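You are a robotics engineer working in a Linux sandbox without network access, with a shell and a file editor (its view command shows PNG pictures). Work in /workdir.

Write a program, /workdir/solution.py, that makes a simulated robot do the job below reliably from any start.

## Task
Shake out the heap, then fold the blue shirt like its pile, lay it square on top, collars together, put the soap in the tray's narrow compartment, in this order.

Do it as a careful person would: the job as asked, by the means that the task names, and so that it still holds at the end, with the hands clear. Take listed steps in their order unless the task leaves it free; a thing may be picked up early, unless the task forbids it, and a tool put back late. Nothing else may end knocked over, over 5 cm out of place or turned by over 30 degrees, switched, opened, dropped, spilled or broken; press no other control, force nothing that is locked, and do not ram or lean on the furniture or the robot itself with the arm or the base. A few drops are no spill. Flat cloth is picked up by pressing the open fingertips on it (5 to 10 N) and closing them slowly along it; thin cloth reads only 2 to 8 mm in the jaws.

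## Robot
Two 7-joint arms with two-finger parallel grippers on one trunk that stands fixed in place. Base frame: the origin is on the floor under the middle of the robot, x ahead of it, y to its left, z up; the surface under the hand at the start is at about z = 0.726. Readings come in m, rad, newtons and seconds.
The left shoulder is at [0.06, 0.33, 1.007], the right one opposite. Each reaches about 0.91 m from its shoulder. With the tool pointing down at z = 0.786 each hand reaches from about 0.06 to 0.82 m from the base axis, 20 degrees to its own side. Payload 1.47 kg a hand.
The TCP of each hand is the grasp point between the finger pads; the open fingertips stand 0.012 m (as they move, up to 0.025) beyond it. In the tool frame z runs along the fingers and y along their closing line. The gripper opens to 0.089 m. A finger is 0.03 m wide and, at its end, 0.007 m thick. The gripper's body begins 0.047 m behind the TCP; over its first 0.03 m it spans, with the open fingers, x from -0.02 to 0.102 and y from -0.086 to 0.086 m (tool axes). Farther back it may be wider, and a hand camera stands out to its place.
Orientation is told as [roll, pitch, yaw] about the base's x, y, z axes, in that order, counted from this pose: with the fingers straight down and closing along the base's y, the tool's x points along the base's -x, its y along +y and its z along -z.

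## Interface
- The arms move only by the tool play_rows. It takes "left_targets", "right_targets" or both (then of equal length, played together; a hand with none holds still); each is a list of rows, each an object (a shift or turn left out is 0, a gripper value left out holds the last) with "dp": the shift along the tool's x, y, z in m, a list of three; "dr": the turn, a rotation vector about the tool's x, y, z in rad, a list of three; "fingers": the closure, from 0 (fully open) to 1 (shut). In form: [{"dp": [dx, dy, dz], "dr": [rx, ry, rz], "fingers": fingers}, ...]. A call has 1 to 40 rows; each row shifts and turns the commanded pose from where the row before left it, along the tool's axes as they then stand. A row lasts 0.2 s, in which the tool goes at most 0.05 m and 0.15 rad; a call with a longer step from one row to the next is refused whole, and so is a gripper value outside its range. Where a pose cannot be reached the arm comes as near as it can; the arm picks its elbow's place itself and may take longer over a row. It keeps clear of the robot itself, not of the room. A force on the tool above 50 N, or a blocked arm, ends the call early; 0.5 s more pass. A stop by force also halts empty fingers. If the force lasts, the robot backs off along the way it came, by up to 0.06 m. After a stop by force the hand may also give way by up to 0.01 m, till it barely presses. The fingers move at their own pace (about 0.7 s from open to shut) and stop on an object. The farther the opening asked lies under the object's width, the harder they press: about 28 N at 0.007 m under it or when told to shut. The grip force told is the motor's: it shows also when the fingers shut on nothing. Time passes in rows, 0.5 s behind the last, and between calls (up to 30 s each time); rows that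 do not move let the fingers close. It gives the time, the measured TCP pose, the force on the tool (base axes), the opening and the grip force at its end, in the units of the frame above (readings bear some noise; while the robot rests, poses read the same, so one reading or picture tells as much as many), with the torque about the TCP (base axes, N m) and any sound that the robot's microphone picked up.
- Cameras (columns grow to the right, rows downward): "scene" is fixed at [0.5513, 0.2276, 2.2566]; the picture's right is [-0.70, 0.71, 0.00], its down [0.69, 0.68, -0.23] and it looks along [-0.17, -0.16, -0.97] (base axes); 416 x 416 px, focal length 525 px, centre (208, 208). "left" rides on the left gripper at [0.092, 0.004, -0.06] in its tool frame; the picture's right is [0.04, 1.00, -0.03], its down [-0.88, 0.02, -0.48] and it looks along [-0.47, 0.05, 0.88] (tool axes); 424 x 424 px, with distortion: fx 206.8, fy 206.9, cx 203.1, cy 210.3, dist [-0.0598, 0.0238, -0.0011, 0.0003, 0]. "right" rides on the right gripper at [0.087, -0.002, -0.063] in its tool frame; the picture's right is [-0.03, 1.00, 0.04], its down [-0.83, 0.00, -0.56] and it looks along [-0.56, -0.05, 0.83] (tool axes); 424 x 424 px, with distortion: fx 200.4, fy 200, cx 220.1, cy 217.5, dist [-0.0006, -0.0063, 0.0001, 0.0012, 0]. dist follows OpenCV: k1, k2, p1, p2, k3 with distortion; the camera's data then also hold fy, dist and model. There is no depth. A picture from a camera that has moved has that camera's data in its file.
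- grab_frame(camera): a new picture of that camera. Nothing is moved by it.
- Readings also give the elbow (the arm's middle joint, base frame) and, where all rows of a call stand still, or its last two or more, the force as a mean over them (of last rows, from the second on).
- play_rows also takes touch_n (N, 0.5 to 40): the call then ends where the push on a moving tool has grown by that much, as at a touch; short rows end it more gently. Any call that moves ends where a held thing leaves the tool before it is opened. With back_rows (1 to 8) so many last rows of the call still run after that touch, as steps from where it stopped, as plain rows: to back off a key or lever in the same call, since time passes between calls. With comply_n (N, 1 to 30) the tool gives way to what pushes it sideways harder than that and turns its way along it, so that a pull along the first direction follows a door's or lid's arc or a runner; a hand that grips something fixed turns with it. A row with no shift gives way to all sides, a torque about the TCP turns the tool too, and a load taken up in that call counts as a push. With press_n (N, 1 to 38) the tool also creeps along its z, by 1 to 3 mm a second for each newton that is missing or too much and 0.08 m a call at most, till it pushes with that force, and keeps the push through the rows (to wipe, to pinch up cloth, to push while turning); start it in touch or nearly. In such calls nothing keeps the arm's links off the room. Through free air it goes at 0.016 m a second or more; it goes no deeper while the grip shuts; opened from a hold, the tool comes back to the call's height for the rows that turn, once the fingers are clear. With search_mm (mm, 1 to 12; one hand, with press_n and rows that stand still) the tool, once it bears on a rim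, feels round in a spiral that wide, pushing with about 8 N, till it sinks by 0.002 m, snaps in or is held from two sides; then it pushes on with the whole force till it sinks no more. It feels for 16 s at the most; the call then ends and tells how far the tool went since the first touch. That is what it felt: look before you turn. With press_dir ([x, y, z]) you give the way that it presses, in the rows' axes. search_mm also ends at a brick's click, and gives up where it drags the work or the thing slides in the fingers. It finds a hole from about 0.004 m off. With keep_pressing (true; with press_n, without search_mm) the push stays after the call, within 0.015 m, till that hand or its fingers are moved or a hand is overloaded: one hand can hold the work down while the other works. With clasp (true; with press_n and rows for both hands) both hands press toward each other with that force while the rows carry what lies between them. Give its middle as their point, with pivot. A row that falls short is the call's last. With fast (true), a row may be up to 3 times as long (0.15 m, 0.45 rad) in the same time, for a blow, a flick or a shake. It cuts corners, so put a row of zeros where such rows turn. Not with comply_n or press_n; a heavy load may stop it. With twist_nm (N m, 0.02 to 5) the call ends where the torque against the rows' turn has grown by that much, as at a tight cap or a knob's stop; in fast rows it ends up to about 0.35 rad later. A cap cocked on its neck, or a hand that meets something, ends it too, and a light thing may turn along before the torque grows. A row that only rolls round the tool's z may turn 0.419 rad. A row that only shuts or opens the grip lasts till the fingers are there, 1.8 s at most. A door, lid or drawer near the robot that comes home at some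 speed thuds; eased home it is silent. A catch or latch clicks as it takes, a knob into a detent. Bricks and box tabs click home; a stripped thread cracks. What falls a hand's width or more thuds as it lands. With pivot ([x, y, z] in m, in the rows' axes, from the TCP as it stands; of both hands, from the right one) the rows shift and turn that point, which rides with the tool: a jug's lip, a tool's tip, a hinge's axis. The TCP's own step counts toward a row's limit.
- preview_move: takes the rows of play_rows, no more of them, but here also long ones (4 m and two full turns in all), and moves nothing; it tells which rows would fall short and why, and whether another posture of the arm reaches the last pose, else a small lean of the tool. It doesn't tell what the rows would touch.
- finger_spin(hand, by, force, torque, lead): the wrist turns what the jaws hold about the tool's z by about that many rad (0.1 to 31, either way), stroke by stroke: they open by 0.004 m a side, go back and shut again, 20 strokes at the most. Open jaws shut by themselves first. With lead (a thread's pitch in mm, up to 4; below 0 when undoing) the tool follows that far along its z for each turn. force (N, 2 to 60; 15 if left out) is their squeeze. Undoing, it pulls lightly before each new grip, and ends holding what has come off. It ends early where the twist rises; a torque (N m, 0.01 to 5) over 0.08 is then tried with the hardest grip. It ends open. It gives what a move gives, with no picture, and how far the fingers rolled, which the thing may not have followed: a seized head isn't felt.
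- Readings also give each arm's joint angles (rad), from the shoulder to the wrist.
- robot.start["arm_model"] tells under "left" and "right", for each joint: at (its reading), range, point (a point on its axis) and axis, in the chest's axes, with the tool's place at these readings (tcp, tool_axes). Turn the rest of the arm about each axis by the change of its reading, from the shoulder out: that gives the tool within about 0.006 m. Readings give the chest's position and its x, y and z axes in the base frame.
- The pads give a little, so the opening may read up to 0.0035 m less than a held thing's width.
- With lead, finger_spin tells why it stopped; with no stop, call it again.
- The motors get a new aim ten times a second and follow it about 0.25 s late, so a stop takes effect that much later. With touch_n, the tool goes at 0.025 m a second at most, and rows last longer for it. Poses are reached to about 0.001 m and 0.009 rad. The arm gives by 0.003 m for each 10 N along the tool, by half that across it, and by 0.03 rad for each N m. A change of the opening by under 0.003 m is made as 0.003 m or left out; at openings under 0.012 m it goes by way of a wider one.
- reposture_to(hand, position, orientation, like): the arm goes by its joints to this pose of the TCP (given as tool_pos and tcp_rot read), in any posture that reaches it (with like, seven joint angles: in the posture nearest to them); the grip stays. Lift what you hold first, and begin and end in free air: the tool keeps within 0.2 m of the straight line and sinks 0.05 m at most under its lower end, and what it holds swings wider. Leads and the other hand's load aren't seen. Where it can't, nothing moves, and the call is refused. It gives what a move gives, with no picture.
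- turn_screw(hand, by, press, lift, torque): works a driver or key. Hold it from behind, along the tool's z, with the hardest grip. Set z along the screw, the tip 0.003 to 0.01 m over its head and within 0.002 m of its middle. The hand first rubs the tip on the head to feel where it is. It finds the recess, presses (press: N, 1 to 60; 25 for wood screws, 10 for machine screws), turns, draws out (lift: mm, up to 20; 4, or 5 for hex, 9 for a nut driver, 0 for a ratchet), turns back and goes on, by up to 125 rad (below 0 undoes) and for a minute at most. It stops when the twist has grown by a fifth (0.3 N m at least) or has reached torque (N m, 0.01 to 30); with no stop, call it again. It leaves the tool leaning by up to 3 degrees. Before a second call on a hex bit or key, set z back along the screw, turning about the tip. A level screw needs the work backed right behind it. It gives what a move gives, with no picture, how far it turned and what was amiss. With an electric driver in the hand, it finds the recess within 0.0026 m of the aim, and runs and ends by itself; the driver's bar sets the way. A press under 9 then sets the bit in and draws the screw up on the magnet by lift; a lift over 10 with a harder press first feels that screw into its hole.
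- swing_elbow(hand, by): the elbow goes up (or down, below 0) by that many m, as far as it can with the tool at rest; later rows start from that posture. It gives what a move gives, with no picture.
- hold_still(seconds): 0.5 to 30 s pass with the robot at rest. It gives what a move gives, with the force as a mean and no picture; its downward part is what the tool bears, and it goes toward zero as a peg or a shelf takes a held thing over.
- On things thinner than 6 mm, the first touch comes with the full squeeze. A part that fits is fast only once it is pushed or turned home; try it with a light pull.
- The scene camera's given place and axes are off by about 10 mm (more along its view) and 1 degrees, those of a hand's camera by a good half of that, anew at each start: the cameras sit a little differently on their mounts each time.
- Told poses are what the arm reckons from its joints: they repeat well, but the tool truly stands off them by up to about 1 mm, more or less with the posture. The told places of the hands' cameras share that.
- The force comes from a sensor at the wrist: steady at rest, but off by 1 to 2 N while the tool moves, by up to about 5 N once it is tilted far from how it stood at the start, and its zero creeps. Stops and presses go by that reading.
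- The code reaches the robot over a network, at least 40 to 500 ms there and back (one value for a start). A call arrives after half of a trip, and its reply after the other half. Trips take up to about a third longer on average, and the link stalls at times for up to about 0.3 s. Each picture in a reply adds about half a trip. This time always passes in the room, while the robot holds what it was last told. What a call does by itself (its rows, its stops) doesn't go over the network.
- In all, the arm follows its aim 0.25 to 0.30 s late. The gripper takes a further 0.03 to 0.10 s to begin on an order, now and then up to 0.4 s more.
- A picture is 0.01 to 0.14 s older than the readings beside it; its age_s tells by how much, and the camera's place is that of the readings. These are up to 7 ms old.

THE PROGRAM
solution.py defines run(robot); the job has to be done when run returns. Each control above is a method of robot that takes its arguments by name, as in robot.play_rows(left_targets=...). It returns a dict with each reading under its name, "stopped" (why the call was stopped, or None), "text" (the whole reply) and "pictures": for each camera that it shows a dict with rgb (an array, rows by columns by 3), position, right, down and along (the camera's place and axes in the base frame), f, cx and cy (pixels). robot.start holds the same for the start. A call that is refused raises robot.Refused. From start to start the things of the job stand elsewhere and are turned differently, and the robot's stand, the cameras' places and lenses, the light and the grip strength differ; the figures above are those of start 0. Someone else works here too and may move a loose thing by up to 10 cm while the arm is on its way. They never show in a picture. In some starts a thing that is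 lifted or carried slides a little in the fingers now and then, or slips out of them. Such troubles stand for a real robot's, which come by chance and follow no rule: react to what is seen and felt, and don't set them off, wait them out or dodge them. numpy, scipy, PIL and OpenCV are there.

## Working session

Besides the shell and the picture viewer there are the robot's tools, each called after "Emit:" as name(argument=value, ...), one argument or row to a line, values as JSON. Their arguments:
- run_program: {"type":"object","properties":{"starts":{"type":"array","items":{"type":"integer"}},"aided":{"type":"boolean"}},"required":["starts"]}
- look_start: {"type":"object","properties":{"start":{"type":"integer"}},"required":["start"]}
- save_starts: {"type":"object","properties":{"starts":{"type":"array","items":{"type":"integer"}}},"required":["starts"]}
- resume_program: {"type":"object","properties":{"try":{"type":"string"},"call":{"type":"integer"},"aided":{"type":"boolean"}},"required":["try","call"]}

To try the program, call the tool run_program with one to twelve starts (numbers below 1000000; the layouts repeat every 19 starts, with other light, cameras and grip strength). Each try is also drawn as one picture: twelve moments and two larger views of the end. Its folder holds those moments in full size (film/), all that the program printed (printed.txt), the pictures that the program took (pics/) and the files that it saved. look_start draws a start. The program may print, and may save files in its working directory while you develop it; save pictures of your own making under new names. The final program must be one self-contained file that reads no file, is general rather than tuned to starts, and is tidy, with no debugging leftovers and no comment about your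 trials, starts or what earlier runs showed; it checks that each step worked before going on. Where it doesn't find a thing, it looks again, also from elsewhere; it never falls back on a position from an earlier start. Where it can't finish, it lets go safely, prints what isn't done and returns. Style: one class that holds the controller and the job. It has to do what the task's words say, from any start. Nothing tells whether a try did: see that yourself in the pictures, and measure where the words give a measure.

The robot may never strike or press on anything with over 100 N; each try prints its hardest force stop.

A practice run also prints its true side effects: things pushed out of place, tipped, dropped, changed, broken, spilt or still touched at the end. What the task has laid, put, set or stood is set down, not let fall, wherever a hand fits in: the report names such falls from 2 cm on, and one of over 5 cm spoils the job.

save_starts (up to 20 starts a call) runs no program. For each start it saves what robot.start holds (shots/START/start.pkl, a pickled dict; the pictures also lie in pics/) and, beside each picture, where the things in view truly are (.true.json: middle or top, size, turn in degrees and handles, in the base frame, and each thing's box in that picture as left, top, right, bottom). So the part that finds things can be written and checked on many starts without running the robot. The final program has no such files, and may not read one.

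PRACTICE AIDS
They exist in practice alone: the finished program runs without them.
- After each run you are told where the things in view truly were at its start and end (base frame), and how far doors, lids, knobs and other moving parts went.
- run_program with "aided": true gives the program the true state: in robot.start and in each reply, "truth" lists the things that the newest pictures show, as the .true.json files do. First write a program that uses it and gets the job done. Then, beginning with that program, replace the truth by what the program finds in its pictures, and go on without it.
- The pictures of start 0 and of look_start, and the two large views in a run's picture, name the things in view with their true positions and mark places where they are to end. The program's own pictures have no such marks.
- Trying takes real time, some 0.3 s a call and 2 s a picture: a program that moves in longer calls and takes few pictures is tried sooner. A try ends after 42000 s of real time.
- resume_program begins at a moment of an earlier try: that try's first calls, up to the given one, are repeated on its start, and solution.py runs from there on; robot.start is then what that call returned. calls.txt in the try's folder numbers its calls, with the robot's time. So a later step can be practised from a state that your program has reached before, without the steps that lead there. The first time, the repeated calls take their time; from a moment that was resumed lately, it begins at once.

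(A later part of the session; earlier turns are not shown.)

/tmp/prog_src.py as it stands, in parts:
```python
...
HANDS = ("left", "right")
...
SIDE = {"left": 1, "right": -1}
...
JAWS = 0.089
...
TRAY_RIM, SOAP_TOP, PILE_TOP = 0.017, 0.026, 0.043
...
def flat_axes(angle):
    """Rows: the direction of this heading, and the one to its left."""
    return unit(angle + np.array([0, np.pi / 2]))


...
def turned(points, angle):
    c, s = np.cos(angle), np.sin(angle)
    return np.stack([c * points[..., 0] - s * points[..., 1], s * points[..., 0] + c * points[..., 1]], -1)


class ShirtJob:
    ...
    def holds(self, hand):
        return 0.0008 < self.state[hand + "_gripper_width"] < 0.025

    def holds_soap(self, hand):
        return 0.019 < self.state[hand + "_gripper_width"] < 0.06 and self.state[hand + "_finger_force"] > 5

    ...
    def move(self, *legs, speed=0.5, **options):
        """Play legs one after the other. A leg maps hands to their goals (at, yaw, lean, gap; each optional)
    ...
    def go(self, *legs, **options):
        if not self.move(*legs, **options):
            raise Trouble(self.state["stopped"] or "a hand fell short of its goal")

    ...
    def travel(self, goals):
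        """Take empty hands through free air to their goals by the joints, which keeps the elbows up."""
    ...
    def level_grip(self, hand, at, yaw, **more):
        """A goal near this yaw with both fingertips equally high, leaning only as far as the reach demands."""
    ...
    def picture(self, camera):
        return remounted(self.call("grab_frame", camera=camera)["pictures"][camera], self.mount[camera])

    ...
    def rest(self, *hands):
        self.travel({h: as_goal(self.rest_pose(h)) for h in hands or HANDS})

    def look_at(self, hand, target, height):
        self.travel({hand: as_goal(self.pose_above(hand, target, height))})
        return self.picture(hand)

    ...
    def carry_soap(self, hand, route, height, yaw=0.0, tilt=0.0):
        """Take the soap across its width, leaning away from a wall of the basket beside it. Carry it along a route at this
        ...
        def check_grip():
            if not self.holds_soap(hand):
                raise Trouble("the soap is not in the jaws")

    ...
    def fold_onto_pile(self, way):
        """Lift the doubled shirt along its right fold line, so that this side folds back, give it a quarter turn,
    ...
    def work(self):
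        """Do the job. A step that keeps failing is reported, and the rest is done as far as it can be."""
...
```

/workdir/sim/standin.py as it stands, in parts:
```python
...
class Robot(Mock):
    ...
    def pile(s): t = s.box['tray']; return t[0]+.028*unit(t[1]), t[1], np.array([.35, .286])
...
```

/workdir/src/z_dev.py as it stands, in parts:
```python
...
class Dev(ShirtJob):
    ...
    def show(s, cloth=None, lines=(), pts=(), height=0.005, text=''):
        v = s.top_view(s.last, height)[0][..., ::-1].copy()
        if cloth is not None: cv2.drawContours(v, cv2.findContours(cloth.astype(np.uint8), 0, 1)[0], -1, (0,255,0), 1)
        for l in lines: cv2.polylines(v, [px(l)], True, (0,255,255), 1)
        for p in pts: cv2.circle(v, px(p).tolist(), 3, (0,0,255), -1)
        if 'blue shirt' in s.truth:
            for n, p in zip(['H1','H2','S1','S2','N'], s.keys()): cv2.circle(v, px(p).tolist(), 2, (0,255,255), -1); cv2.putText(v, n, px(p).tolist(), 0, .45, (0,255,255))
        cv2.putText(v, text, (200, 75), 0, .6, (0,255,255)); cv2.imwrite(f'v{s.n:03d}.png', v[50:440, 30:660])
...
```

```bash
cd /workdir; cat src/g_shirt.py
```

```text
    # ---------------------------------------------------------------- handling cloth

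    def pinch(self, grips, yaw=None, gap=0.045, floor=0.0):
        """Press the open fingertips on the cloth at each hand's place, shut them and lift a little."""
        at = lambda height: {h: self.level_grip(h, [*place, floor + height], self.outward(h, place) if yaw is None else yaw, gap=gap)
                             for h, place in grips.items()}
        self.travel(at(0.14))
        self.go({h: dict(gap=gap) for h in grips}, at(0.02), {**at(0.0), "speed": 0.1}, speed=0.35)
        for _ in range(8):
            push = {h: self.force(h)[2] for h in grips}
            if all(3 < force < 14 for force in push.values()):
                break
            self.move({h: self.shifted(h, [0, 0, -0.004 if force < 1.2 else 0.00045 * (force - 8)]) for h, force in push.items()})
        shut = lambda lift, gap, rows: {**{h: self.shifted(h, [0, 0, lift], gap=gap) for h in grips}, "rows": rows}
        self.carry(shut(-0.001, gap / 2, 1), shut(0.0, 0, 4), shut(0.03, 0, 1), hands=grips)

    def carry(self, *legs, hands=HANDS, **options):
        self.go(*legs, **options)
        if not all(self.holds(h) for h in hands):
            raise Trouble("the shirt is not in the jaws")

    def bar(self, middle, height, span, angle=np.pi / 2, yaw=0.0, lean=0.0, **more):
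        """A leg that has the hands this far apart, the left one towards the heading angle from their middle."""
        return {**{h: dict(at=[*(middle + SIDE[h] * span / 2 * unit(angle)), height], yaw=yaw, lean=[lean, 0]) for h in HANDS}, **more}

    def tension(self):
        line = self.place("left") - self.place("right")
        return (self.force("right") - self.force("left")) @ line / norm(line) / 2

    def release(self, *hands):
        hands = hands or HANDS
        self.move({**{h: dict(gap=0.045) for h in hands}, "rows": 2}, {**{h: self.shifted(h, [0, 0, 0.14]) for h in hands}, "speed": 0.3},
                  {h: dict(gap=JAWS) for h in hands})
        self.rest(*hands)

    def let_go(self):
        """Set down whatever the hands hold on the free part of the bench, and bring them to rest."""
        laden = [h for h in HANDS if self.place(h)[2] > 0.08 and (self.holds(h) or self.holds_soap(h))]
        with suppress(Trouble):
            if laden:
                over = lambda height: {h: dict(at=[0.25, 0.14 + SIDE[h] * 0.13 * (len(laden) - 1), height], yaw=0.0) for h in laden}
                aside = {h: dict(at=[0.2, 0.1 + SIDE[h] * 0.36, 0.5], yaw=0.0) for h in HANDS}
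                self.move({**aside, **over(max(self.place(h)[2] for h in laden))}, over(0.05), speed=0.3)
                self.move(over(0.006), touch_n=4)
        with suppress(Trouble):
            self.move({h: dict(gap=min(self.state[h + "_gripper_width"] + 0.03, JAWS)) for h in HANDS})
            self.move({h: self.shifted(h, [0, 0, max(0.2 - self.place(h)[2], 0)]) for h in HANDS}, {h: dict(gap=JAWS) for h in HANDS}, speed=0.3)
            self.rest()

    def shake(self, hands):
        strokes = [[0.04, 0, -0.11], [0, 0, 0], [-0.04, 0, -0.11], [0, 0, 0]]
        self.carry(*[{h: self.shifted(h, stroke) for h in hands} for stroke in strokes], hands=hands, speed=0.7)

    def hoist(self, hand, place, floor):
        """Lift the shirt clear of the bench in one hand and shake it, with the other hand watching. Gives the hand's place."""
        other, side = OTHER[hand], SIDE[hand]
        top = np.array([0.24, 0.11 - 0.11 * side, 0.82])
        self.travel({other: as_goal(self.view_pose(other, np.array([0.16, top[1] - 0.24 * side, 0.5]), top[:2] + [0.05, 0], 0.5 * side))})
        self.pinch({hand: place}, floor=floor)
        self.carry({hand: self.shifted(hand, [0, 0, 0.2])}, {hand: dict(at=top, yaw=self.outward(hand, top))}, hands=[hand])
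        self.shake([hand])
        return top

    def trail(self, hand, place, floor):
        """Hoist the shirt, trail its lowest end on the bench, lower if it hangs short, and pinch that end with the other hand."""
        other, side = OTHER[hand], SIDE[hand]
        top = self.hoist(hand, place, floor)
        for lower in (0.0, 0.22):
            path = top + [[0, 0, -lower], [0, 0.46 * side, -0.46 - lower]]
            self.carry(*[{hand: dict(at=at, yaw=self.outward(hand, at))} for at in path], hands=[hand], speed=0.35)
            cloth = self.find_cloth(self.picture(other)) & (side * (self.cells[..., 1] - top[1]) < 0.28)
            if grown(cloth, -12).any():
                points = self.cells[cloth]
                return self.pinch({other: self.hold_near(cloth, points[norm(points - path[1, :2]).argmax()])}, floor=0.003)
        raise Trouble("the shirt's end is not found")

    def lane_middle(self, span):
        """Where the middle between the hands goes so that the shirt lands between tray and wall."""
        return min(corners(self.tray)[:, 1].max() + span / 2 + 0.11, WALL_SIDE - span / 2)

    def hang(self, span, step, height):
        """Lift the shirt in both hands, draw them apart till it is taut, and shake it. Gives their distance."""
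        held = lambda span: self.bar([0.25, self.lane_middle(span)], height, span)
        self.carry({h: self.shifted(h, 0.03 * (self.place(OTHER[h]) - self.place(h)) + [0, 0, 0.17]) for h in HANDS}, held(span))
        slack = min(self.tension(), 1.0)
        while self.tension() < slack + 0.9 and span < 0.78:
            span += step
            self.carry(held(span))
        if self.tension() > slack + 2.5:
            span -= min((self.tension() - slack - 1.2) / 130, step)
            self.carry(held(span))
        self.shake(HANDS)
        return span

    def lay(self, *legs):
        for h in HANDS:
            self.straighten(h)
        self.carry(*legs)
        self.release()

    def common_reach(self, v, span, height):
        return min(self.farthest(h, v + SIDE[h] * span / 2, height) for h in HANDS)

    def lay_towards(self, span, drop):
        """Lay the hanging shirt out from the back of the bench to its near edge. That turns it over."""
        v = self.lane_middle(span)
        far = min(0.03 + drop, self.common_reach(v, span, drop + 0.03))
        path = [(far, drop + 0.03, 0.3), (far, drop - 0.03, 0.15), (0.23, 0.2, 0.35), (0.03, 0.022, 0.25)]
        self.lay(*[self.bar([u, v], height, span, speed=speed) for u, height, speed in path])

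    def lay_away(self, span):
        """Lay the shirt, which hangs by one side, out from the near edge to the back, with its sleeves tucked under."""
        v = self.lane_middle(span)
        far = min(0.49, self.common_reach(v, span, 0.02))
        path = [(0.14, 0.62, 0.25), (0.14, 0.57, 0.15), (0.01, 0.46, 0.25), (0.01, 0.42, 0.2), (far - 0.05, 0.06, 0.3), (far, 0.02, 0.15)]
        self.lay(*[self.bar([u, v], height, span, speed=speed) for u, height, speed in path])

    def untangle(self, cloth, pose=None):
        """Hang the shirt by a corner, take its lowest end too, and lay it out. If its pose is known, that corner is
        the far shoulder: the hem then hangs free and loses any twist."""
        shoulder = None if pose is None else max(pose[:2] + turned(SHOULDER * [[1, 1], [1, -1]], pose[2]), key=lambda place: place[0])
        self.trail(*self.loose_end(cloth, shoulder))
        self.lay_towards(self.hang(0.48, 0.06, 0.65), 0.52)
        self.turnovers = 0

    def spread_shirt(self):
        """Shake the shirt out and lay it down, again and again, till it lies flat across the bench, front up. Gives its pose."""
        other_face = 1.0
        while self.shakes_left:
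            self.shakes_left -= 1
            cloth, grips = self.locate_shirt(), None
            if cloth.sum() * self.CELL ** 2 > 0.14:
                pose, crease, misfit = self.match_cut(cloth)
                if misfit < 0.55:
                    grips, span, doubt = self.best_grips(cloth, pose, crease)
            if not grips:
                self.untangle(cloth)
                continue
            ready = misfit < 0.45 and doubt < 0.15 and abs(np.cos(pose[2])) < 0.4 and min(place[0] for place in grips.values()) > crease + 0.25
            if ready:
                face = self.front_shows(pose)
                ready, other_face = face > np.clip(other_face + 0.1, 0.24, 0.34), face
            if not ready and self.turnovers >= 3:
                self.untangle(cloth, pose)
                continue
            self.pinch(grips, floor=0.001)
            span = self.hang(span - 0.02, 0.03, 0.67)
            if not ready:
                self.lay_towards(span, 0.58)
                self.turnovers += 1
                continue
            self.lay_away(span)
            cloth, side = self.locate_shirt(), np.sign(np.sin(pose[2]))
            pose, off = self.fit_outline(cloth, BODY, [0.27, self.lane_middle(span) - 0.3 * side, side * np.pi / 2])
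            if np.percentile(np.maximum(-off, off / 2), 90) < np.interp(self.shakes_left, [12, 24], [0.017, 0.01]):
                return pose
            self.untangle(cloth, pose)
        raise Trouble("the shirt does not come to lie flat")

    # ---------------------------------------------------------------- folding

    def fold_across(self, pose):
        """Lift the shirt by its side seams so that it doubles over to the pile's length, give it a quarter turn, and lay
        it down with the chest on top. Gives the way that the collar then points along u, 1 or -1."""
        seams = sorted(pose[:2] + turned(np.array([[SHIRT_LENGTH - 0.008 - self.pile.size[0], side] for side in (0.218, -0.218)]), pose[2]), key=lambda place: -place[0])
        middle, span, way = np.mean(seams, 0), 0.435, -np.sign(np.sin(pose[2]))
        v = np.clip(self.to_bench([0.06, 0, 0])[1] + 0.17, 0.2, WALL_SIDE - 0.02 - span / 2)
        near = np.clip(self.to_bench(self.shoulder["left"])[0] + 0.28, 0.045, 0.13)
        start, end = (near, near + 0.36) if way < 0 else (near + 0.36, near)
        self.pinch(dict(zip(HANDS, seams)), yaw=0.0)
        taken = {h: self.pose(h) for h in HANDS}

        def swing(middle, height, angle, speed):
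            leg = self.bar(middle, height, span, angle, speed=speed)
            for h in HANDS:
                leg[h].update(yaw=taken[h][3] + angle, lean=turned(taken[h][4:], angle))
            return leg

        self.carry(swing(middle, 0.2, 0.1, 0.35), swing(middle, 0.36, 0.6, 0.35), swing([0.23, 0.2], 0.4, 1.1, 0.35), swing([0.23, v], 0.4, np.pi / 2, 0.35))
        path = [(start, 0.4, 0.25), (start, 0.33, 0.15), (end + 0.05 * way, 0.05, 0.3), (end, 0.015, 0.15)]
        self.lay(*[swing([u, v], height, np.pi / 2, speed) for u, height, speed in path])
        self.side_fold_line(way, 0.014)
        return way

    def side_fold_line(self, way, tolerance=0.03):
        """Where to pinch the doubled shirt, at the hem that lies under the chest and at the cross fold; and how far it reaches to the right."""
        cloth = self.locate_shirt()
        middle = self.extent(cloth, 1, 0.22).mean()
        across = middle + np.linspace(-0.15, 0.15, 7)
        folds, tops = np.transpose([self.extent(cloth, 0, v)[::int(way)] for v in across])
        fold, angle = np.array([folds.mean(), middle]), heading(way * np.array([1, -np.polyfit(across, folds, 1)[0]]))
        length, neck = turned(self.find_collar(cloth, [tops[3] + 0.02 * way, middle, angle], 0.06)[:2] - fold, -angle)
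        waist = self.extent(cloth, 1, fold[0] + 0.05 * way)
        if max(abs(length - 0.02 - self.pile.size[0]), abs(np.ptp(waist) - 0.48) / 3, abs(way * (waist.mean() - middle) - neck) / 3) > tolerance:
            raise Trouble("the doubled shirt does not lie square")
        aside = neck + 0.006 - way * (self.pile.size[1] / 2 - 0.008)
        line = fold + turned(np.array([[0.02 + 0.004 * way, aside], [min(SHIRT_LENGTH - length, length - 0.02) - 0.035, aside]]), angle)
        return line[::int(way)], self.cells[cloth][:, 1].min()

    def fold_onto_pile(self, way):
        """Lift the doubled shirt along its right fold line, so that this side folds back, give it a quarter turn,
        and lay it on the pile so that its other side folds under."""
        _, right = self.side_fold_line(way)
        self.put_tray(np.array([0.175, min(right - 0.035, 0.04) - self.tray.size[0] / 2]), -way * np.pi / 2)
        line, _ = self.side_fold_line(way)
        self.pinch(dict(zip(HANDS, line)), yaw=0.0, gap=0.06, floor=0.003)
        middle, span, pile = line.mean(0), norm(line[0] - line[1]) + 0.008, self.pile
        angle = wrap(pile.angle, np.pi / 2, np.pi)
        aim = pile.centre + (0.021 + 0.004 * way + span / 2 - pile.size[0] / 2) * unit(pile.angle)
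        swing = lambda middle, height, angle, lean, speed: self.bar(middle, height, span, angle, angle - np.pi, lean, speed=speed)
        over = lambda beyond, height, lean, speed: swing(aim + beyond * unit(angle - np.pi / 2), PILE_TOP + height, angle, lean, speed)
        self.carry(swing(middle, 0.15, np.pi, 0, 0.25), swing(middle, 0.35, 2.6, 0, 0.35), swing((middle + aim) / 2, 0.54, 2.0, 0.4, 0.35), over(-0.1, 0.53, 0.5, 0.35))
        self.carry(over(-0.1, 0.46, 0.5, 0.15), over(0.23, 0.228, 0.5, 0.3), over(0.08, 0.215, 0.3, 0.3), over(-0.04, 0.11, 0.3, 0.3), over(-0.107, 0.03, 0.3, 0.15))
        self.release()

    def check_packet(self):
        """See that the folded shirt keeps within the pile's edges, with its collar in the middle over the pile's."""
        pile, height = self.pile, PILE_TOP + 0.015
        blue, _ = self.tints(self.look_at("right", pile.centre, 0.55), height)
        packet = largest_blob((blue > 0.25) & self.inside(pile, 0.12), 5)
        with_collar = Box(pile.centre + 0.005 * unit(pile.angle), pile.angle, pile.size + [0.01, 0])
        if (packet & ~self.inside(with_collar, 0.02)).sum() > 10:
            raise Trouble("the folded shirt sticks out over its pile")
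        collar = np.r_[pile.centre + pile.size[0] / 2 * unit(pile.angle), pile.angle]
        if self.neckline(self.look_at("right", collar[:2] - 0.08 * unit(pile.angle), 0.3 + height), collar, height, 0.03) < 0.25:
            raise Trouble("the collar does not show in the middle")
        self.rest("right")

    def take_back(self):
        """Lift the shirt from wherever it lies, set it down on the free part of the bench, and put the tray back."""
        hand, place, floor = self.loose_end(self.locate_shirt())
        self.hoist(hand, place, floor)
        self.carry(*[{hand: dict(at=[0.25, 0.23, height])} for height in (0.7, 0.05)], hands=[hand], speed=0.35)
        self.release(hand)
        self.rest()
        self.tray_back()
```

```bash
cd /workdir; cat src/c_cam.py src/d_find.py
```

```text
    # ---------------------------------------------------------------- cameras

    def picture(self, camera):
        return remounted(self.call("grab_frame", camera=camera)["pictures"][camera], self.mount[camera])

    def view_pose(self, hand, eye, target, yaw=None):
        """The pose that has a hand's camera at eye, with the target in the middle of what the fingers leave free."""
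        yaw = self.outward(hand, target) if yaw is None else yaw
        lean = (np.arctan2(np.subtract(target, eye[:2]) @ unit(yaw), eye[2]) + 0.33) * unit(yaw)
        return self.reachable(hand, [[*(eye - tool_axes(yaw, lean).apply(TIP_TO_CAMERA)), yaw, *lean]])[0]

    def pose_above(self, hand, target, height):
        arm = self.from_shoulder(hand, target)
        back = norm(arm) - np.clip(norm(arm) - 0.2 * height, 0.38, 0.72)
        return self.view_pose(hand, np.r_[target - back * unit(heading(arm)), height], target)

    def rest_pose(self, hand):
        """At rest the left hand watches the free part of the bench and the right one the tray."""
        if hand == "left":
            return self.view_pose(hand, np.array([0.12, 0.17, 0.68]), [0.29, 0.17], 0.0)
        return self.pose_above(hand, self.tray.centre if self.tray else np.array([0.29, -0.4]), 0.66)

    def rest(self, *hands):
        self.travel({h: as_goal(self.rest_pose(h)) for h in hands or HANDS})

    def look_at(self, hand, target, height):
        self.travel({hand: as_goal(self.pose_above(hand, target, height))})
        return self.picture(hand)

    def top_view(self, picture, height=0.003):
        """The picture laid on the map of the bench at this height, and which cells it covers."""
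        coarse = cv2.resize(self.cells, None, fx=0.2, fy=0.2, interpolation=cv2.INTER_AREA)
        pixels = project(picture, self.to_base(np.dstack([coarse, np.full(coarse.shape[:2], height)])))
        pixels = cv2.resize(pixels.astype(np.float32), self.cells.shape[1::-1], interpolation=cv2.INTER_LINEAR)
        seen = ((pixels > 1) & (pixels < len(picture["rgb"]) - 2)).all(-1)
        return cv2.remap(np.ascontiguousarray(picture["rgb"]), pixels, None, cv2.INTER_LINEAR), seen

    def bench_grain(self, picture):
        """The mottling of the bench top in a picture, and where that top is bare."""
        view, seen = self.top_view(picture, 0.0)
        u, v = self.cells[..., 0], self.cells[..., 1]
        area = seen & (u > 0.02) & (u < 0.75) & (v > -0.6) & (v < 0.45)
        grey = np.log(view.sum(-1) + 12.0)
        bare = area.copy()
        for tone, spread in ((colour_ratio(view, 2, 0), 0.22), (grey, 0.6)):
            bare &= np.abs(blur(tone, 2) - np.median(tone[area & (np.abs(v) < 0.3)])) < spread
        return np.tanh((blur(grey, 1.8) - blur(grey, 8)) / 0.04), bare

    def calibrate(self, shots):
        """Find how the cameras sit on their mounts, and the bench's height, from patches of the bench top
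        that two pictures share."""
        half, search = 20, 18
        grains = [self.bench_grain(picture) for _, picture in shots]
        pairs, places = [], []
        for a, (grain_a, bare_a) in enumerate(grains):
            for b, (grain_b, bare_b) in enumerate(grains[:a]):
                shared = grown(bare_a & bare_b, -half)
                for row, column in np.argwhere(shared[40:-40:16, 40:-40:16]) * 16 + 40:
                    around = lambda image, r: image[row - r:row + r + 1, column - r:column + r + 1]
                    match = cv2.matchTemplate(around(grain_b, half + search), around(grain_a, half), cv2.TM_CCOEFF_NORMED)
                    i, j = np.unravel_index(match.argmax(), match.shape)
                    if match[i, j] > 0.55 and 0 < min(i, j) and max(i, j) < 2 * search and (match > 0.85 * match[i, j]).sum() < 40:
                        peak = [(line[2] - line[0]) / (4 * line[1] - 2 * line[0] - 2 * line[2] + 1e-9)
                                for line in (match[i - 1:i + 2, j], match[i, j - 1:j + 2])]
                        at = self.cells[row, column]
                        pairs.append((a, b))
                        places.append([[*at, 0], [*(at - (np.array([i, j]) + peak - search) * self.CELL), 0]])
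        if len(pairs) < 40:
            raise Trouble("the bench top is not seen well enough")
        pairs, places = np.array(pairs), self.to_base(places)
        axes = np.array([camera_axes(picture) for _, picture in shots])[pairs]
        eyes = np.array([picture["position"] for _, picture in shots])[pairs]
        cameras = np.array([CAMERAS.index(camera) for camera, _ in shots])[pairs]
        rays = np.einsum("nkji,nkj->nki", axes, places - eyes)
        doubt = np.r_[np.repeat([0.012, 0.005, 0.012, 0.005, 0.02, 0.015], 3), 0.015]

        def misfit(scaled):
            errors = (scaled * doubt)[:-1].reshape(-1, 6)
            turned = np.einsum("nkij,nkj->nki", axes @ Rotation.from_rotvec(errors[:, :3]).as_matrix()[cameras], rays)
            moved = eyes + np.einsum("nkij,nkj->nki", axes, errors[cameras, 3:])
            hits = moved + turned * (self.origin[2] + scaled[-1] * doubt[-1] - moved[..., 2:]) / turned[..., 2:]
            return (hits[:, 0] - hits[:, 1])[:, :2]

        scaled = np.zeros(len(doubt))
        for tolerance in (0.03, 0.01, 0.005, 0.003, 0.002, 0.0015):
            weight = 1 / (1 + (norm(misfit(scaled)) / tolerance) ** 2)[:, None] / tolerance
            scaled = optimize.least_squares(lambda x: np.r_[(misfit(x) * weight).ravel(), x], scaled, max_nfev=4).x
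        self.mount = dict(zip(CAMERAS, (scaled * doubt)[:-1].reshape(-1, 6)))
        self.origin[2] += scaled[-1] * doubt[-1]

    # ---------------------------------------------------------------- finding the rigid things

    def sample(self, image, points):
        """Values of a map at places on the bench."""
        index = (self.cells[0, 0] - points) / self.CELL
        return ndimage.map_coordinates(image.astype(np.float32), np.moveaxis(index, -1, 0), order=1, mode="nearest")

    def inside(self, box, margin=0.0):
        return (np.abs((self.cells - box.centre) @ flat_axes(box.angle).T) < box.size / 2 + margin).all(-1)

    def tints(self, picture, height):
        """Maps of how much bluer and how much greener than the bench top things are."""
        view, seen = self.top_view(picture, height)
        blue, green = colour_ratio(view, 2, 0), colour_ratio(view, 1, 0)
        u, v = self.cells[..., 0], self.cells[..., 1]
        bench = seen & (u > 0) & (u < 0.75) & (np.abs(v) < 0.55) & (blue > -0.7) & (blue < 0.25) & (view.max(-1) < 220)
        if not bench.any():
            raise Trouble("the bench is not in view")
        return [(tint - np.median(tint[bench])) * seen for tint in (blue, green)]

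    def find_tray(self, picture, near):
        """The tray's box. Once its size is known, it is placed by its narrow compartment, which no shirt hides."""
        blue, green = self.tints(picture, TRAY_RIM)
        orange = -np.max([blue + green, 2.5 * blue, 5 * green], 0)
        orange = orange > np.clip(0.45 * np.percentile(orange, 99.3), 0.35, 0.7)
        orange &= grown(largest_blob(grown(orange, 12) | (blue > 0.4) & grown(orange, 90)), 2)
        orange &= grown(grown(orange, -2), 6)
        if orange.sum() < 1500:
            return None
        seen = box_around(self.cells[orange], near)
        if not self.tray_home:
            return seen if 1.35 < seen.size[0] / seen.size[1] < 1.75 and 0.25 < seen.size[1] < 0.38 else None
        missing = self.tray_home.size - seen.size
        if abs(missing[1]) > 0.03 or missing[0] < -0.03:
            return None
        return Box(seen.centre + missing[0] / 2 * unit(seen.angle), seen.angle, self.tray_home.size)

    def find_pile(self, picture, tray, height=0.04):
        blue, _ = self.tints(picture, height)
        pile = largest_blob((blue > 0.15) & self.inside(tray, 0.01), 7)
        return box_around(self.cells[pile], tray.angle) if pile.sum() * self.CELL ** 2 > 0.07 else None

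    def find_soap(self, picture):
        blue, green = self.tints(picture, SOAP_TOP)
        green = blur(np.minimum(green - 0.6 * blue, green), 1.5) * (np.abs(self.cells[..., 1]) < 0.6) * (self.cells[..., 0] > -0.04)
        soap = green > max(0.12, 0.4 * green.max())
        soap = largest_blob(grown(grown(soap, 4), -4), 5)
        if not 0.001 < soap.sum() * self.CELL ** 2 < 0.008:
            return None
        box = box_around(self.cells[soap], 0.0)
        return box if box.size[0] > box.size[1] else box_around(self.cells[soap], np.pi / 2)

    def lines_in(self, pictures, height, feature):
        """Map of the lines that the pictures agree on at this height."""
        total, count = 0.0, 0.3
        for picture in pictures:
            view, seen = self.top_view(picture, height)
            seen = grown(seen, -5)
            total, count = total + np.tanh(feature(np.log(view + 8.0))) * seen, count + seen
        return total / count

    def find_bench(self, pictures, tray):
        """Put the bench frame, which is roughly right already, on the bench's near and right edges."""
        def edge(axis, offsets, stretch, angles):
            steps = self.lines_in(pictures, 0.0, lambda view: norm(np.gradient(blur(view, 1.5), axis=axis)) / 0.06)
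            grid = np.stack(np.meshgrid(offsets, stretch, indexing="ij")[::1 - 2 * axis], -1)
            score = np.array([np.percentile(self.sample(steps, grid @ flat_axes(a)), [15, 30, 50], axis=1).mean(0) for a in angles])
            best = score.max(0)
            row = np.nonzero((best == ndimage.maximum_filter1d(best, 11)) & (best >= (0.6, 1)[axis] * best.max()))[0][-1]
            return offsets[row], angles[score[:, row].argmax()]

        near, angle = edge(0, np.arange(-0.08, 0.06, 0.002), np.arange(-0.2, 0.35, 0.01), np.arange(-0.15, 0.15, 0.004))
        side = (corners(tray) @ flat_axes(angle)[1]).min()
        right, _ = edge(1, side - np.arange(0.006, 0.09, 0.002), near + np.arange(0.02, 0.78, 0.01), [angle])
        self.shift_frame(np.array([near, right + HALF_BENCH]) @ flat_axes(angle), angle)

    def shift_frame(self, origin, angle):
        self.origin = self.to_base([*origin, 0])
        self.turn += angle

    def find_basket(self, pictures, near, heights):
        """The basket's rim, a thin bright line, within 0.1 m of a place: its box and its height."""
        offsets = np.arange(-0.28, 0.28, 0.003)
        grid = np.stack(np.meshgrid(offsets, offsets, indexing="ij"), -1)
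        best = (0.2, None, None)
        for height in heights:
            rim = self.lines_in(pictures, height, lambda view: (blur(view, 1) - blur(view, 3)).mean(-1) / 0.06)
            for angle in np.arange(-0.7, 0.7, 0.02):
                turned = self.sample(rim, near + grid @ flat_axes(angle))
                sides = []
                for lines, run, halves in ((turned, 55, range(40, 60)), (turned.T, 75, range(31, 46))):
                    lines = ndimage.uniform_filter1d(lines, run, axis=1, mode="constant")
                    pairs = np.array([np.roll(lines, k // 2, 0) + np.roll(lines, -k // 2, 0) for k in range(2 * halves[0], 2 * halves[-1])])
                    sides.append((pairs.max(0), pairs.argmax(0) + 2 * halves[0]))
                score = (sides[0][0] + sides[1][0].T) / 4 * (np.abs(grid) < 0.11).all(-1)
                i, j = np.unravel_index(score.argmax(), score.shape)
                if score[i, j] > best[0]:
                    size = 0.003 * np.array([sides[0][1][i, j], sides[1][1][j, i]])
                    best = (score[i, j], Box(near + grid[i, j] @ flat_axes(angle), angle, size), height)
        return best[1:]
```

```bash
cd /workdir; cat src/e_cloth.py src/z_dev.py; cat /tmp/e_whole.py
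```

```text
    # ---------------------------------------------------------------- finding the shirt

    def lookup(self, image, points):
        """Values of a map in the cells nearest to these places."""
        index = ((self.cells[0, 0] - points) / self.CELL + 0.5).astype(int)
        return image[index[..., 0].clip(0, image.shape[0] - 1), index[..., 1].clip(0, image.shape[1] - 1)]

    def drawn(self, outline):
        mask = np.zeros(self.cells.shape[:2], np.uint8)
        return cv2.fillPoly(mask, [np.round((self.cells[0, 0] - outline) / self.CELL).astype(np.int32)[:, ::-1].copy()], 1) > 0

    def outline(self, mask, spacing):
        columns, rows = max(cv2.findContours(mask.astype(np.uint8), cv2.RETR_EXTERNAL, cv2.CHAIN_APPROX_NONE)[0], key=len)[:, 0].T
        return resampled(self.cells[rows, columns][::3], spacing)

    def match_cut(self, cloth):
        """Lay the shirt's cut on the cloth, doubled over where the cloth's near edge is. Gives the pose of the cut
        (the middle of its hem and its heading), where that edge is, and how much stays unexplained."""
        cut, depth = depth_map(self.drawn(CUT), self.CELL), depth_map(cloth, self.CELL)
        crease = np.percentile(np.where(cloth, self.cells[..., 0], 1).min(0)[cloth.any(0)], 40)
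        rim, inner = self.outline(cloth, 0.02), self.cells[::22, ::22][cloth[::22, ::22]]
        rim = rim[rim[:, 0] > crease + 0.03]
        weight = np.minimum(rim[:, 0] - crease, 0.25)
        seen = np.vstack([rim, inner])
        seen = np.stack([seen, seen * [-1, 1] + [2 * crease, 0]])[:, None]
        pattern = self.cells[::26, ::26][cut[::26, ::26] > 0]

        def misfit(poses):
            covered = self.lookup(cut, turned(seen - poses[:, None, :2], -poses[:, 2:])).max(0)
            laid = turned(pattern, poses[:, 2:]) + poses[:, None, :2]
            laid[..., 0] = crease + np.abs(laid[..., 0] - crease)
            off = np.abs(covered[:, :len(rim)])
            return (off / (off + 0.015) @ weight / weight.sum() + (-covered[:, len(rim):] / 0.03).clip(0, 1).mean(1)
                    + (-self.lookup(depth, laid) / 0.05).clip(0, 1).mean(1))

        grid = lattice(crease + np.arange(0, 0.42, 0.04), inner[:, 1].mean() + np.arange(-0.12, 0.13, 0.04), np.arange(0, 2 * np.pi, 0.13))
        from_middle = lambda poses: poses - np.c_[0.35 * unit(poses[:, 2]), np.zeros(len(poses))]
        cost = misfit(from_middle(grid))
        for keep, spread in zip((150, 100, 60, 40, 30, 20, 12, 8, 6, 4), 0.02 * 0.78 ** np.arange(10)):
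            trials = grid[np.argsort(cost)[:keep], None] + self.chance.normal(size=(keep, 14, 3)) * [1, 1, 3] * spread * (np.arange(14) > 0)[:, None]
            cost = misfit(from_middle(trials.reshape(-1, 3))).reshape(keep, -1)
            grid, cost = trials[np.arange(keep), cost.argmin(1)], cost.min(1)
        return from_middle(grid)[cost.argmin()], crease, cost.min()

    def fit_outline(self, cloth, outline, pose):
        """Shift and turn an outline from a pose till it lies on the cloth's rim: its pose, and how far off each point stays."""
        depth = depth_map(cloth, self.CELL)
        off = lambda pose: self.sample(depth, pose[:2] + turned(outline, pose[2]))
        for tolerance in (0.05, 0.008):
            pose = optimize.least_squares(off, pose, loss="soft_l1", f_scale=tolerance, x_scale=[1, 1, 3],
                                          jac=lambda pose: optimize.approx_fprime(pose, off, 0.002)).x
        return pose, off(pose)

    def extent(self, cloth, axis, at):
        """From where to where the cloth reaches along an axis of the bench, at this value of the other one."""
        places = self.cells[cloth & (np.abs(self.cells[..., 1 - axis] - at) < 0.008)]
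        if not len(places):
            raise Trouble("the shirt is not where it was laid")
        return np.array([places[:, axis].min(), places[:, axis].max()])

    def find_cloth(self, picture, height=0.005):
        """Map of the loose shirt in a picture."""
        blue, _ = self.tints(picture, height)
        pile = corners(self.pile)
        eye = self.to_bench(picture["position"])
        pile = np.vstack([pile, eye[:2] + (pile - eye[:2]) * eye[2] / (eye[2] - PILE_TOP)]).astype(np.float32)
        free = ~grown(self.drawn(cv2.convexHull(pile)[:, 0]), 5) & (self.cells[..., 0] > -0.02) & (np.abs(self.cells[..., 1]) < HALF_BENCH + 0.01)
        cloth = largest_blob((blue > max(0.25, 0.5 * np.percentile(blue[free], 98))) & free, 5)
        return cloth & (blue[cloth].sum() > 0.36 * cloth.sum())

    def locate_shirt(self):
        """Map of the loose shirt from the first camera that sees enough of it on the bench; else an empty one."""
        for camera in CAMERAS:
            cloth = self.find_cloth(self.picture(camera))
            if (grown(cloth, -12) & self.bare_bench()).any():
                return cloth
        return np.zeros_like(cloth)

    def find_collar(self, cloth, near, search):
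        """The pose of the collar on the cloth's rim, within so much of a pose."""
        poses = near + lattice(*[np.linspace(-search, search, 61)] * 2, np.arange(-0.4, 0.41, 0.05))
        rims = poses[:, None, :2] + turned(COLLAR, poses[:, 2:])
        cost = np.abs(self.lookup(depth_map(cloth, self.CELL), rims)).clip(0, 0.015) + ~self.lookup(cloth, rims - 0.02 * unit(poses[:, 2:]))
        return poses[cost.sum(1).argmin()]

    def neckline(self, picture, collar, height, search):
        """How plainly (0 to 1) the deep neckline of the front shows near the collar's pose: the edge of its band, and the seam beside that."""
        view, _ = self.top_view(picture, height)
        cloth = grown(self.tints(picture, height)[0] > 0.25, -3)
        slope = np.stack(np.gradient(-blur(np.log(view.sum(-1) + 10.0), 0.8)), -1) * cloth[..., None]
        slope -= blur(slope, 2)
        slope /= np.hypot(norm(slope), 0.006)[..., None]
        t = np.linspace(-0.85, 0.85, 30)
        places = collar[:2] + lattice(*[np.arange(-search, search + 0.001, 0.002)] * 2)[:, None]
        best = 0.0
        for depth, width, skew in product((0.072, 0.079, 0.086), (0.068, 0.074, 0.08), (-0.1, 0, 0.1)):
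            arc = turned(np.stack([depth * (np.abs(t) ** 2.3 - 1), width * t], -1), collar[2] + skew)
            out = unit(heading(np.gradient(arc, axis=0)) + np.pi / 2)
            edge, before_seam, after_seam = ((self.lookup(slope, places + arc + by * out) * out).sum(-1) ** 3 for by in (0, 0.0183, 0.0237))
            best = max(best, (0.44 * edge + 0.28 * (after_seam - before_seam)).mean(1).max())
        return best

    def front_shows(self, pose):
        """Look from close by at the collar of the shirt that lies at this pose: how plainly its front shows."""
        collar = pose + np.r_[SHIRT_LENGTH * unit(pose[2]), 0]
        picture = self.look_at("left" if np.sin(pose[2]) > 0 else "right", collar[:2] - 0.08 * unit(pose[2]), 0.3)
        return self.neckline(picture, self.find_collar(self.tints(picture, 0.005)[0] > 0.3, collar, 0.12), 0.005, 0.01)

    def hold_near(self, cloth, point, inset=0.02):
        """The place nearest to a point that lies far enough inside the cloth for a pinch."""
        places = self.cells[(depth_map(cloth, self.CELL) > inset) & self.bare_bench()]
        if not len(places):
            raise Trouble("no part of the shirt lies where it can be pinched")
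        return places[norm(places - np.asarray(point)[..., None, :]).argmin(-1)]

    def bare_bench(self):
        """Where the fingers can press on the bench itself."""
        return (self.cells[..., 0] > 0.012) & (self.cells[..., 1] < WALL_SIDE + 0.015) & ~self.inside(self.tray, 0.042) & ~self.inside(self.basket, 0.04)

    def can_pinch(self, grips):
        """Whether the hands reach these places together."""
        lines = []
        for hand, place in grips.items():
            if not 0.2 < norm(self.from_shoulder(hand, place)) < 0.85:
                return False
            goal = self.level_grip(hand, [*place, 0], self.outward(hand, place))
            line = self.arm_line(hand, np.r_[goal["at"], goal["yaw"], goal["lean"]])
            camera = goal["at"] + tool_axes(goal["yaw"], goal["lean"]).apply(TIP_TO_CAMERA)
            lines.append(np.vstack([np.linspace(line[:-1], line[1:], 8).reshape(-1, 3), camera, goal["at"] + [0, 0, 0.1]]))
        return len(lines) < 2 or norm(lines[0][:, None] - lines[1]).min() > 0.15

    def best_grips(self, cloth, pose, crease):
        """The two single-layer places on the cloth's rim that come nearest to a corner of the hem and the shoulder
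        of the same side: the grips, their distance in the cut, and how far they are from those two."""
        rim = resampled(CUT, 0.012)
        laid = turned(rim, pose[2]) + pose[:2]
        twin = turned(laid * [-1, 1] + [2 * crease, 0] - pose[:2], -pose[2])
        laid[:, 0] = crease + np.abs(laid[:, 0] - crease)
        near = laid[:, 0] < crease + 0.05
        single = (self.lookup(depth_map(self.drawn(CUT), self.CELL), twin) < -0.012) | near
        places = np.where(near[:, None], self.hold_near(cloth, laid, 0.012), self.hold_near(cloth, laid))
        doubt = 2 * np.abs(self.lookup(depth_map(cloth, self.CELL), laid)) + ~single
        cost = np.min([(norm((rim - HALF_CUT[0] * side) * [1.5, 5]) + doubt)[:, None] + norm(rim - SHOULDER * side) + doubt
                       for side in np.array([[1, 1], [1, -1]])], 0) + 0.3 * np.outer(near, near) + (norm(rim[:, None] - rim) < 0.46)
        for hem, shoulder in np.transpose(np.unravel_index(np.argsort(cost, axis=None)[:(cost < 0.45).sum()], cost.shape)):
            pair = sorted(places[[hem, shoulder]], key=lambda place: -place[1])
            for grips in (dict(zip(HANDS, pair)), dict(zip(HANDS, pair[::-1]))):
                if self.can_pinch(grips):
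                    return grips, norm(rim[hem] - rim[shoulder]) - 0.04, cost[hem, shoulder]
        return None, None, None

    def loose_end(self, cloth, near=None):
        """Which hand pinches a corner that sticks out of the cloth, where and how high; if a place is given, the corner
        near it. A shirt that is not on the bench is felt for on the pile."""
        if not cloth.any():
            return "right", self.pile.centre, PILE_TOP + 0.006
        rim = self.outline(cloth, 0.01)
        places = self.hold_near(cloth, rim)
        cost = self.lookup(blur(cloth, 18), rim) + 0.22 * (rim[:, 0] < 0.1) + 0.02 * self.chance.normal(size=len(rim))
        if near is not None:
            cost += 3 * norm(rim - near)
        stretch = np.array([norm(self.from_shoulder(h, places)) for h in HANDS])
        for index in np.argsort(cost + (stretch.min(0) - 0.6).clip(0, 0.1)):
            hand = HANDS[stretch[:, index].argmin()]
            if self.can_pinch({hand: places[index]}):
                return hand, places[index], 0.003
        raise Trouble("the shirt is out of reach")


import time, pickle, traceback, sys
np.set_printoptions(precision=3, suppress=True, linewidth=200)
def px(p): return np.round((np.array([.8,.7])-np.asarray(p)[...,:2])[...,::-1]/.002).astype(np.int32)
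class Dev(ShirtJob):
    def __init__(s, robot):
        s.n = 0; s.truth = {}; s.hist = []; s.f = open('log.txt', 'w'); s.note(robot.start); s.last = None
        super().__init__(robot)
    def note(s, r):
        for t in r.get('truth') or []:
            n = t['name']
            if n != 'folded blue shirt' or n not in s.truth or t['centre'][2] > s.truth[n]['centre'][2] - .005: s.truth[n] = t
    def log(s, *a): print(*a, file=s.f, flush=True)
    def keys(s):
        sh = s.truth['blue shirt']; return s.to_bench(sh['own_corners'] + [sh['neck']])
    def memory(s):
        return {k: ('box', *v) if isinstance(v, Box) else v.copy() if hasattr(v, 'copy') else v for k, v in s.__dict__.items() if k not in ('robot','state','cells','f','hist','truth','last','chance','n')}
    def restore(s, m): s.__dict__.update({k: Box(*v[1:]) if isinstance(v, tuple) and isinstance(v[0], str) else v for k, v in m.items()})
    def call(s, name, **k):
        who = [f.name for f in traceback.extract_stack() if f.name not in ('call','move','go','carry','<lambda>','<listcomp>','picture','persist')][-2:]
        t = time.time()
        try: r = super().call(name, **k)
        except Exception as e: s.log('REFUSED', who, str(e)[:200]); raise
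        s.n += 1; s.note(r); s.hist.append((name, k, dict(r), s.memory()))
        if name == 'grab_frame':
            s.log(f"[{s.n}] pic {k['camera']} {who[0]}/{who[1]}", *((*np.round(s.keys()*100).astype(int).tolist(), s.truth['blue shirt']['lies_open']) if 'blue shirt' in s.truth else ()))
        else:
            s.log(f"[{s.n}] {who[0]}/{who[1]} {time.time()-t:.0f}s t={r.get('t')} {(r.get('stopped') or '')[10:90]}",
              *[f"{h[0]}:{s.place(h)} w={s.state[h+'_gripper_width']*1000:.1f} F={s.force(h).round(1)}" for h in HANDS if h+'_targets' in k or k.get('hand')==h],
              *[l.replace('out of reach, approached as far as the arm can','OOR') for l in r['text'].split('\n') if 'reach' in l or 'sound' in l or 'heard' in l or 'meet' in l])
        return r
    def picture(s, camera):
        s.last = super().picture(camera); return s.last
    def let_go(s):
        s.log('LET GO', sys.exc_info()[1]); super().let_go()
    def show(s, cloth=None, lines=(), pts=(), height=0.005, text=''):
        v = s.top_view(s.last, height)[0][..., ::-1].copy()
        if cloth is not None: cv2.drawContours(v, cv2.findContours(cloth.astype(np.uint8), 0, 1)[0], -1, (0,255,0), 1)
        for l in lines: cv2.polylines(v, [px(l)], True, (0,255,255), 1)
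        for p in pts: cv2.circle(v, px(p).tolist(), 3, (0,0,255), -1)
        if 'blue shirt' in s.truth:
            for n, p in zip(['H1','H2','S1','S2','N'], s.keys()): cv2.circle(v, px(p).tolist(), 2, (0,255,255), -1); cv2.putText(v, n, px(p).tolist(), 0, .45, (0,255,255))
        cv2.putText(v, text, (200, 75), 0, .6, (0,255,255)); cv2.imwrite(f'v{s.n:03d}.png', v[50:440, 30:660])
    def true_face(s):
        K = s.keys()[:, :2]; a, b = K[4]-K[:2].mean(0), K[1]-K[0]; return a[0]*b[1]-a[1]*b[0] < 0
    def fit_outline(s, cloth, outline, pose):
        p, off = super().fit_outline(cloth, outline, pose); s.log('OUTLINE', p, np.int32(off*1000)); s.show(cloth, pts=p[:2]+turned(outline, p[2]), text='%.3f' % np.percentile(abs(off), 90)); return p, off
    def side_fold_line(s, *a):
        r = [()]
        try: r = super().side_fold_line(*a); s.log('LINE', *r[0], r[1]); return r
        finally: s.show(s.find_cloth(s.last), pts=r[0])
    def match_cut(s, cloth):
        r = super().match_cut(cloth); s.seen(cloth, *r); s.limit -= 1; assert s.limit > 0; return r
    limit = 99
    def neckline(s, *a):
        r = super().neckline(*a); s.log('NECK %.2f' % r, 'blue shirt' in s.truth and s.true_face())
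        return float(s.true_face() or a[2] > .02) if s.stand_in else r
    stand_in = False
    def stack_shirt(s): super().stack_shirt(s.redo)
    redo = 1
    def check_packet(s):
        s.picture('right'); s.show(lines=[corners(s.pile)], height=.058); super().check_packet()
    def loose_end(s, cloth, *a):
        r = super().loose_end(cloth, *a); s.show(cloth, pts=[r[1]]); s.limit -= 1; assert s.limit > 0; return r
    def seen(s, cloth, pose, crease, misfit):
        o = turned(resampled(CUT, .01), pose[2])+pose[:2]; o[:, 0] = crease+abs(o[:, 0]-crease); s.log('FIT', pose, '%.3f %.2f' % (crease, misfit)); s.show(cloth, [o], text='%.2f' % misfit)
for _n in ('find_tray', 'find_pile', 'find_soap', 'find_basket', 'best_grips'):
    def _w(s, *a, _n=_n, **k):
        r = getattr(super(Dev, s), _n)(*a, **k); s.log('  ', _n, str(r).replace('array', '').replace('np.float64', '')); return r
    setattr(Dev, _n, _w)
def run(robot):
    c = Dev(robot)
    try: experiment(c)
    except Exception: c.log(traceback.format_exc())
    pickle.dump(c.hist, open('hist.pkl', 'wb'))
def experiment(c):
    c.limit = 14; c.redo = 2; c.work(); c.look_at('right', c.tray.centre, .5); c.show(height=.058); c.picture('left'); c.show()
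```

```bash
cd /workdir; cat > /tmp/e.py <<'E'
def experiment(c):
    c.limit = 30; c.redo = 3; c.work(); c.look_at('right', c.tray.centre, .5); c.show(height=.058); c.picture('left'); c.show()
E
./ed <<'E'
rep('''    def carry_soap(self, hand, route, height, yaw=0.0, tilt=0.0):
        """Take the soap across its width, leaning away from a wall of the basket beside it. Carry it along a route at this
        height, set it down at the end, and see that it lies there. On the route the fingers lean to their left by tilt."""''',
'''    def carry_soap(self, hand, route, height, yaw=0.0, tilt=0.0, floor=0.0):
        """Take the soap across its width, leaning away from a wall of the basket beside it. Carry it along a route at this height,
        set it down on the floor at the end, and see that it lies there. On the route the fingers lean to their left by tilt."""''')
rep('''        self.go(lift(height - taken), *[over(place, height) for place in route], over(target, 0.032), speed=0.2)
        check_grip()
        self.move(over(target, -0.002), touch_n=3)
        if self.place(hand)[2] > taken + 0.012 + 0.03 * abs(slant - tilt):''',
'''        arrived = self.move(lift(height - taken), *[over(place, height) for place in route], over(target, 0.032), speed=0.2)
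        check_grip()
        if arrived:
            self.move(over(target, -0.002), touch_n=3)
        if self.place(hand)[2] > taken + floor + 0.012 + 0.03 * abs(slant - tilt):''')
rep('''self.carry_soap("left", [self.basket.centre - [0.04, 0]], self.basket_rim + 0.028), 10)''','''self.carry_soap("left", [self.basket.centre - [0.04, 0]], self.basket_rim + 0.028, floor=0.012), 10)''')
rep('''        """Set down whatever the hands hold on the free part of the bench, and bring them to rest."""
        laden = [h for h in HANDS if self.place(h)[2] > 0.08 and (self.holds(h) or self.holds_soap(h))]
''','''        """Set down whatever the hands hold on a free part of the bench, and bring them to rest."""
        laden = [h for h in HANDS if self.place(h)[2] > 0.08 and (self.holds(h) or self.holds_soap(h))]
        u, v = (0.16, 0.4) if laden == ["left"] and self.holds_soap("left") else (0.25, 0.14)
''')
rep('''at=[0.25, 0.14 + SIDE[h] * 0.13 * (len(laden) - 1), height]''','''at=[u, v + SIDE[h] * 0.13 * (len(laden) - 1), height]''')
rep('''[12, 24], [0.017, 0.01])''','''[12, 24], [0.017, 0.012])''')
rep('''            ready = misfit < 0.45 and doubt''','''            ready = flat = misfit < 0.45 and doubt''')
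rep('''            if ready:
                face = self''','''            if flat:
                face = self''')
rep('''self.turnovers >= 3:''','''self.turnovers >= (4 if flat else 3):''')
put('''    def pat_packet(self):
        """Press the folded shirt flat along both its sides."""
        for spot in ([-0.145, 0.105], [-0.05, 0.105], [0.06, 0.105], [0.06, -0.105], [-0.05, -0.105], [-0.145, -0.105]):
            place = self.pile.centre + spot @ flat_axes(self.pile.angle)
            over = lambda height: {"right": self.level_grip("right", [*place, PILE_TOP + height], 0.0, gap=0.04)}
            if self.place("right")[2] > 0.25:
                self.travel(over(0.1))
            self.go(over(0.1), {**over(0.042), "speed": 0.2})
            self.move(over(0.002), touch_n=6)
            self.go(over(0.1), speed=0.2)
        self.move({"right": dict(gap=JAWS)})
''', 'fold_onto_pile')
rep('''                self.fold_onto_pile(way)
''','''                self.fold_onto_pile(way)
                self.pat_packet()
''')
E
grep -n "pat_packet" -A3 src/*.py | head -30; cat /tmp/fold.txt; cat sim/r1.py | head -60
```

```text
src/g_shirt.py:217:    def pat_packet(self):
src/g_shirt.py-218-        """Press the folded shirt flat along both its sides."""
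src/g_shirt.py-219-        for spot in ([-0.145, 0.105], [-0.05, 0.105], [0.06, 0.105], [0.06, -0.105], [-0.05, -0.105], [-0.145, -0.105]):
src/g_shirt.py-220-            place = self.pile.centre + spot @ flat_axes(self.pile.angle)
--
src/h_job.py:18:                self.pat_packet()
src/h_job.py-19-                return self.check_packet()
src/h_job.py-20-            except Trouble:
src/h_job.py-21-                if not left:
c.cleared(); m.SHIRT_LENGTH=.66; sd=1 if seed%2 else -1
r.c.flat((.27,.13-.31*sd),sd*np.pi/2); r.c.run(.3)
way=c.fold_across(np.array([.27,.13-.31*sd,sd*np.pi/2])); c.fold_onto_pile(way)
try: c.check_packet()
except Trouble as e: print(e)
X[:N,:2]+=3; c.tray_back(); c.store_soap(); c.basket_back(); c.picture("right"); c.show()
from standin import *
from multiprocessing import Pool
import traceback, shutil, time
def job(a):
    i, seed = a; d = f'/tmp/sim/{i}_{seed}'; shutil.rmtree(d, ignore_errors=True); os.makedirs(d); os.chdir(d); t = time.time()
    r = Robot(i, seed); c, m = controller(r); out = ''
    try: exec(sys.argv[1], {**vars(m), **globals(), 'c': c, 'r': r, 'm': m, 'seed': seed})
    except Exception: out = traceback.format_exc()[-330:]
    L = {int(l[1:l.index(']')]): l.split()[1] for l in open('log.txt') if l[0] == '[' and l[1:l.index(']')].isdigit()}
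    print(i, seed, 't=%.0f/%.0f real %.0f' % (r.t, r.active, time.time()-t), ' '.join(f'{n}{L.get(n,"")}:{k}={v}' for (n, k), v in r.warn.items()), out, flush=True)
if __name__ == '__main__': Pool(2).map(job, eval(sys.argv[2]), 1)
```

```bash
cd /workdir; ./ed <<'E'
put('''    def pat_packet(self):
        """Press the folded shirt flat along both its sides."""
        side = np.array([[-0.145, 0.105], [-0.05, 0.105], [0.06, 0.105]])
        spots = self.pile.centre + turned(np.vstack([side, side[::-1] * [1, -1]]), self.pile.angle)
        over = lambda spot, height: {"right": self.level_grip("right", [*spot, PILE_TOP + height], 0.0, gap=0.04)}
        self.travel(over(spots[0], 0.12))
        for spot in spots:
            self.go(over(spot, 0.1), {**over(spot, 0.042), "speed": 0.2})
            self.move(over(spot, 0.002), touch_n=6)
            self.go(over(spot, 0.1), speed=0.2)
        self.move({"right": dict(gap=JAWS)})
''')
E
sed -i 's/c.fold_onto_pile(way)$/c.fold_onto_pile(way); c.pat_packet()/' /tmp/fold.txt
cd sim; time python3 r1.py "$(cat /tmp/fold.txt)" '[(14,0),(4,1),(7,0),(11,1)]'; grep pat_packet /tmp/sim/14_0/log.txt | head -24
```

```text
14 0 t=41/10 real 5  olution.py", line 1277, in side_fold_line
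    try: r = super().side_fold_line(*a); s.log('LINE', *r[0], r[1]); return r
             ~~~~~~~~~~~~~~~~~~~~~~^^^^
  File "/workdir/solution.py", line 1134, in side_fold_line
    raise Trouble("the doubled shirt does not lie square")
sol.Trouble: the doubled shirt does not lie square

7 0 t=38/9 real 5 5fold_across/pinch:arms=-0.017 6fold_across/pinch:arms=-0.019 7fold_across/pinch:arms=-0.019 8fold_across/pinch:arms=-0.018 olution.py", line 1277, in side_fold_line
    try: r = super().side_fold_line(*a); s.log('LINE', *r[0], r[1]); return r
             ~~~~~~~~~~~~~~~~~~~~~~^^^^
  File "/workdir/solution.py", line 1134, in side_fold_line
    raise Trouble("the doubled shirt does not lie square")
sol.Trouble: the doubled shirt does not lie square

4 1 t=266/21 real 14 28travel/reposture:arms=0.032 29fold_onto_pile/pinch:arms=0.032 30fold_onto_pile/pinch:arms=0.027 31fold_onto_pile/pinch:arms=0.027 32fold_onto_pile/pinch:arms=0.027 33fold_onto_pile/pinch:arms=0.027 34<module>/fold_onto_pile:arms=0.014 
the folded shirt sticks out over its pile
11 1 t=260/21 real 14 26travel/reposture:arms=-0.0 27fold_onto_pile/pinch:arms=-0.0 28fold_onto_pile/pinch:arms=-0.012 29fold_onto_pile/pinch:arms=-0.011 30fold_onto_pile/pinch:arms=-0.01 31<module>/fold_onto_pile:arms=-0.013 79put_basket/move_basket:lwhip=1.164 121put_basket/move_basket:lwhip=1.487 
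real	0m24.794s
user	0m38.149s
sys	0m0.393s
```

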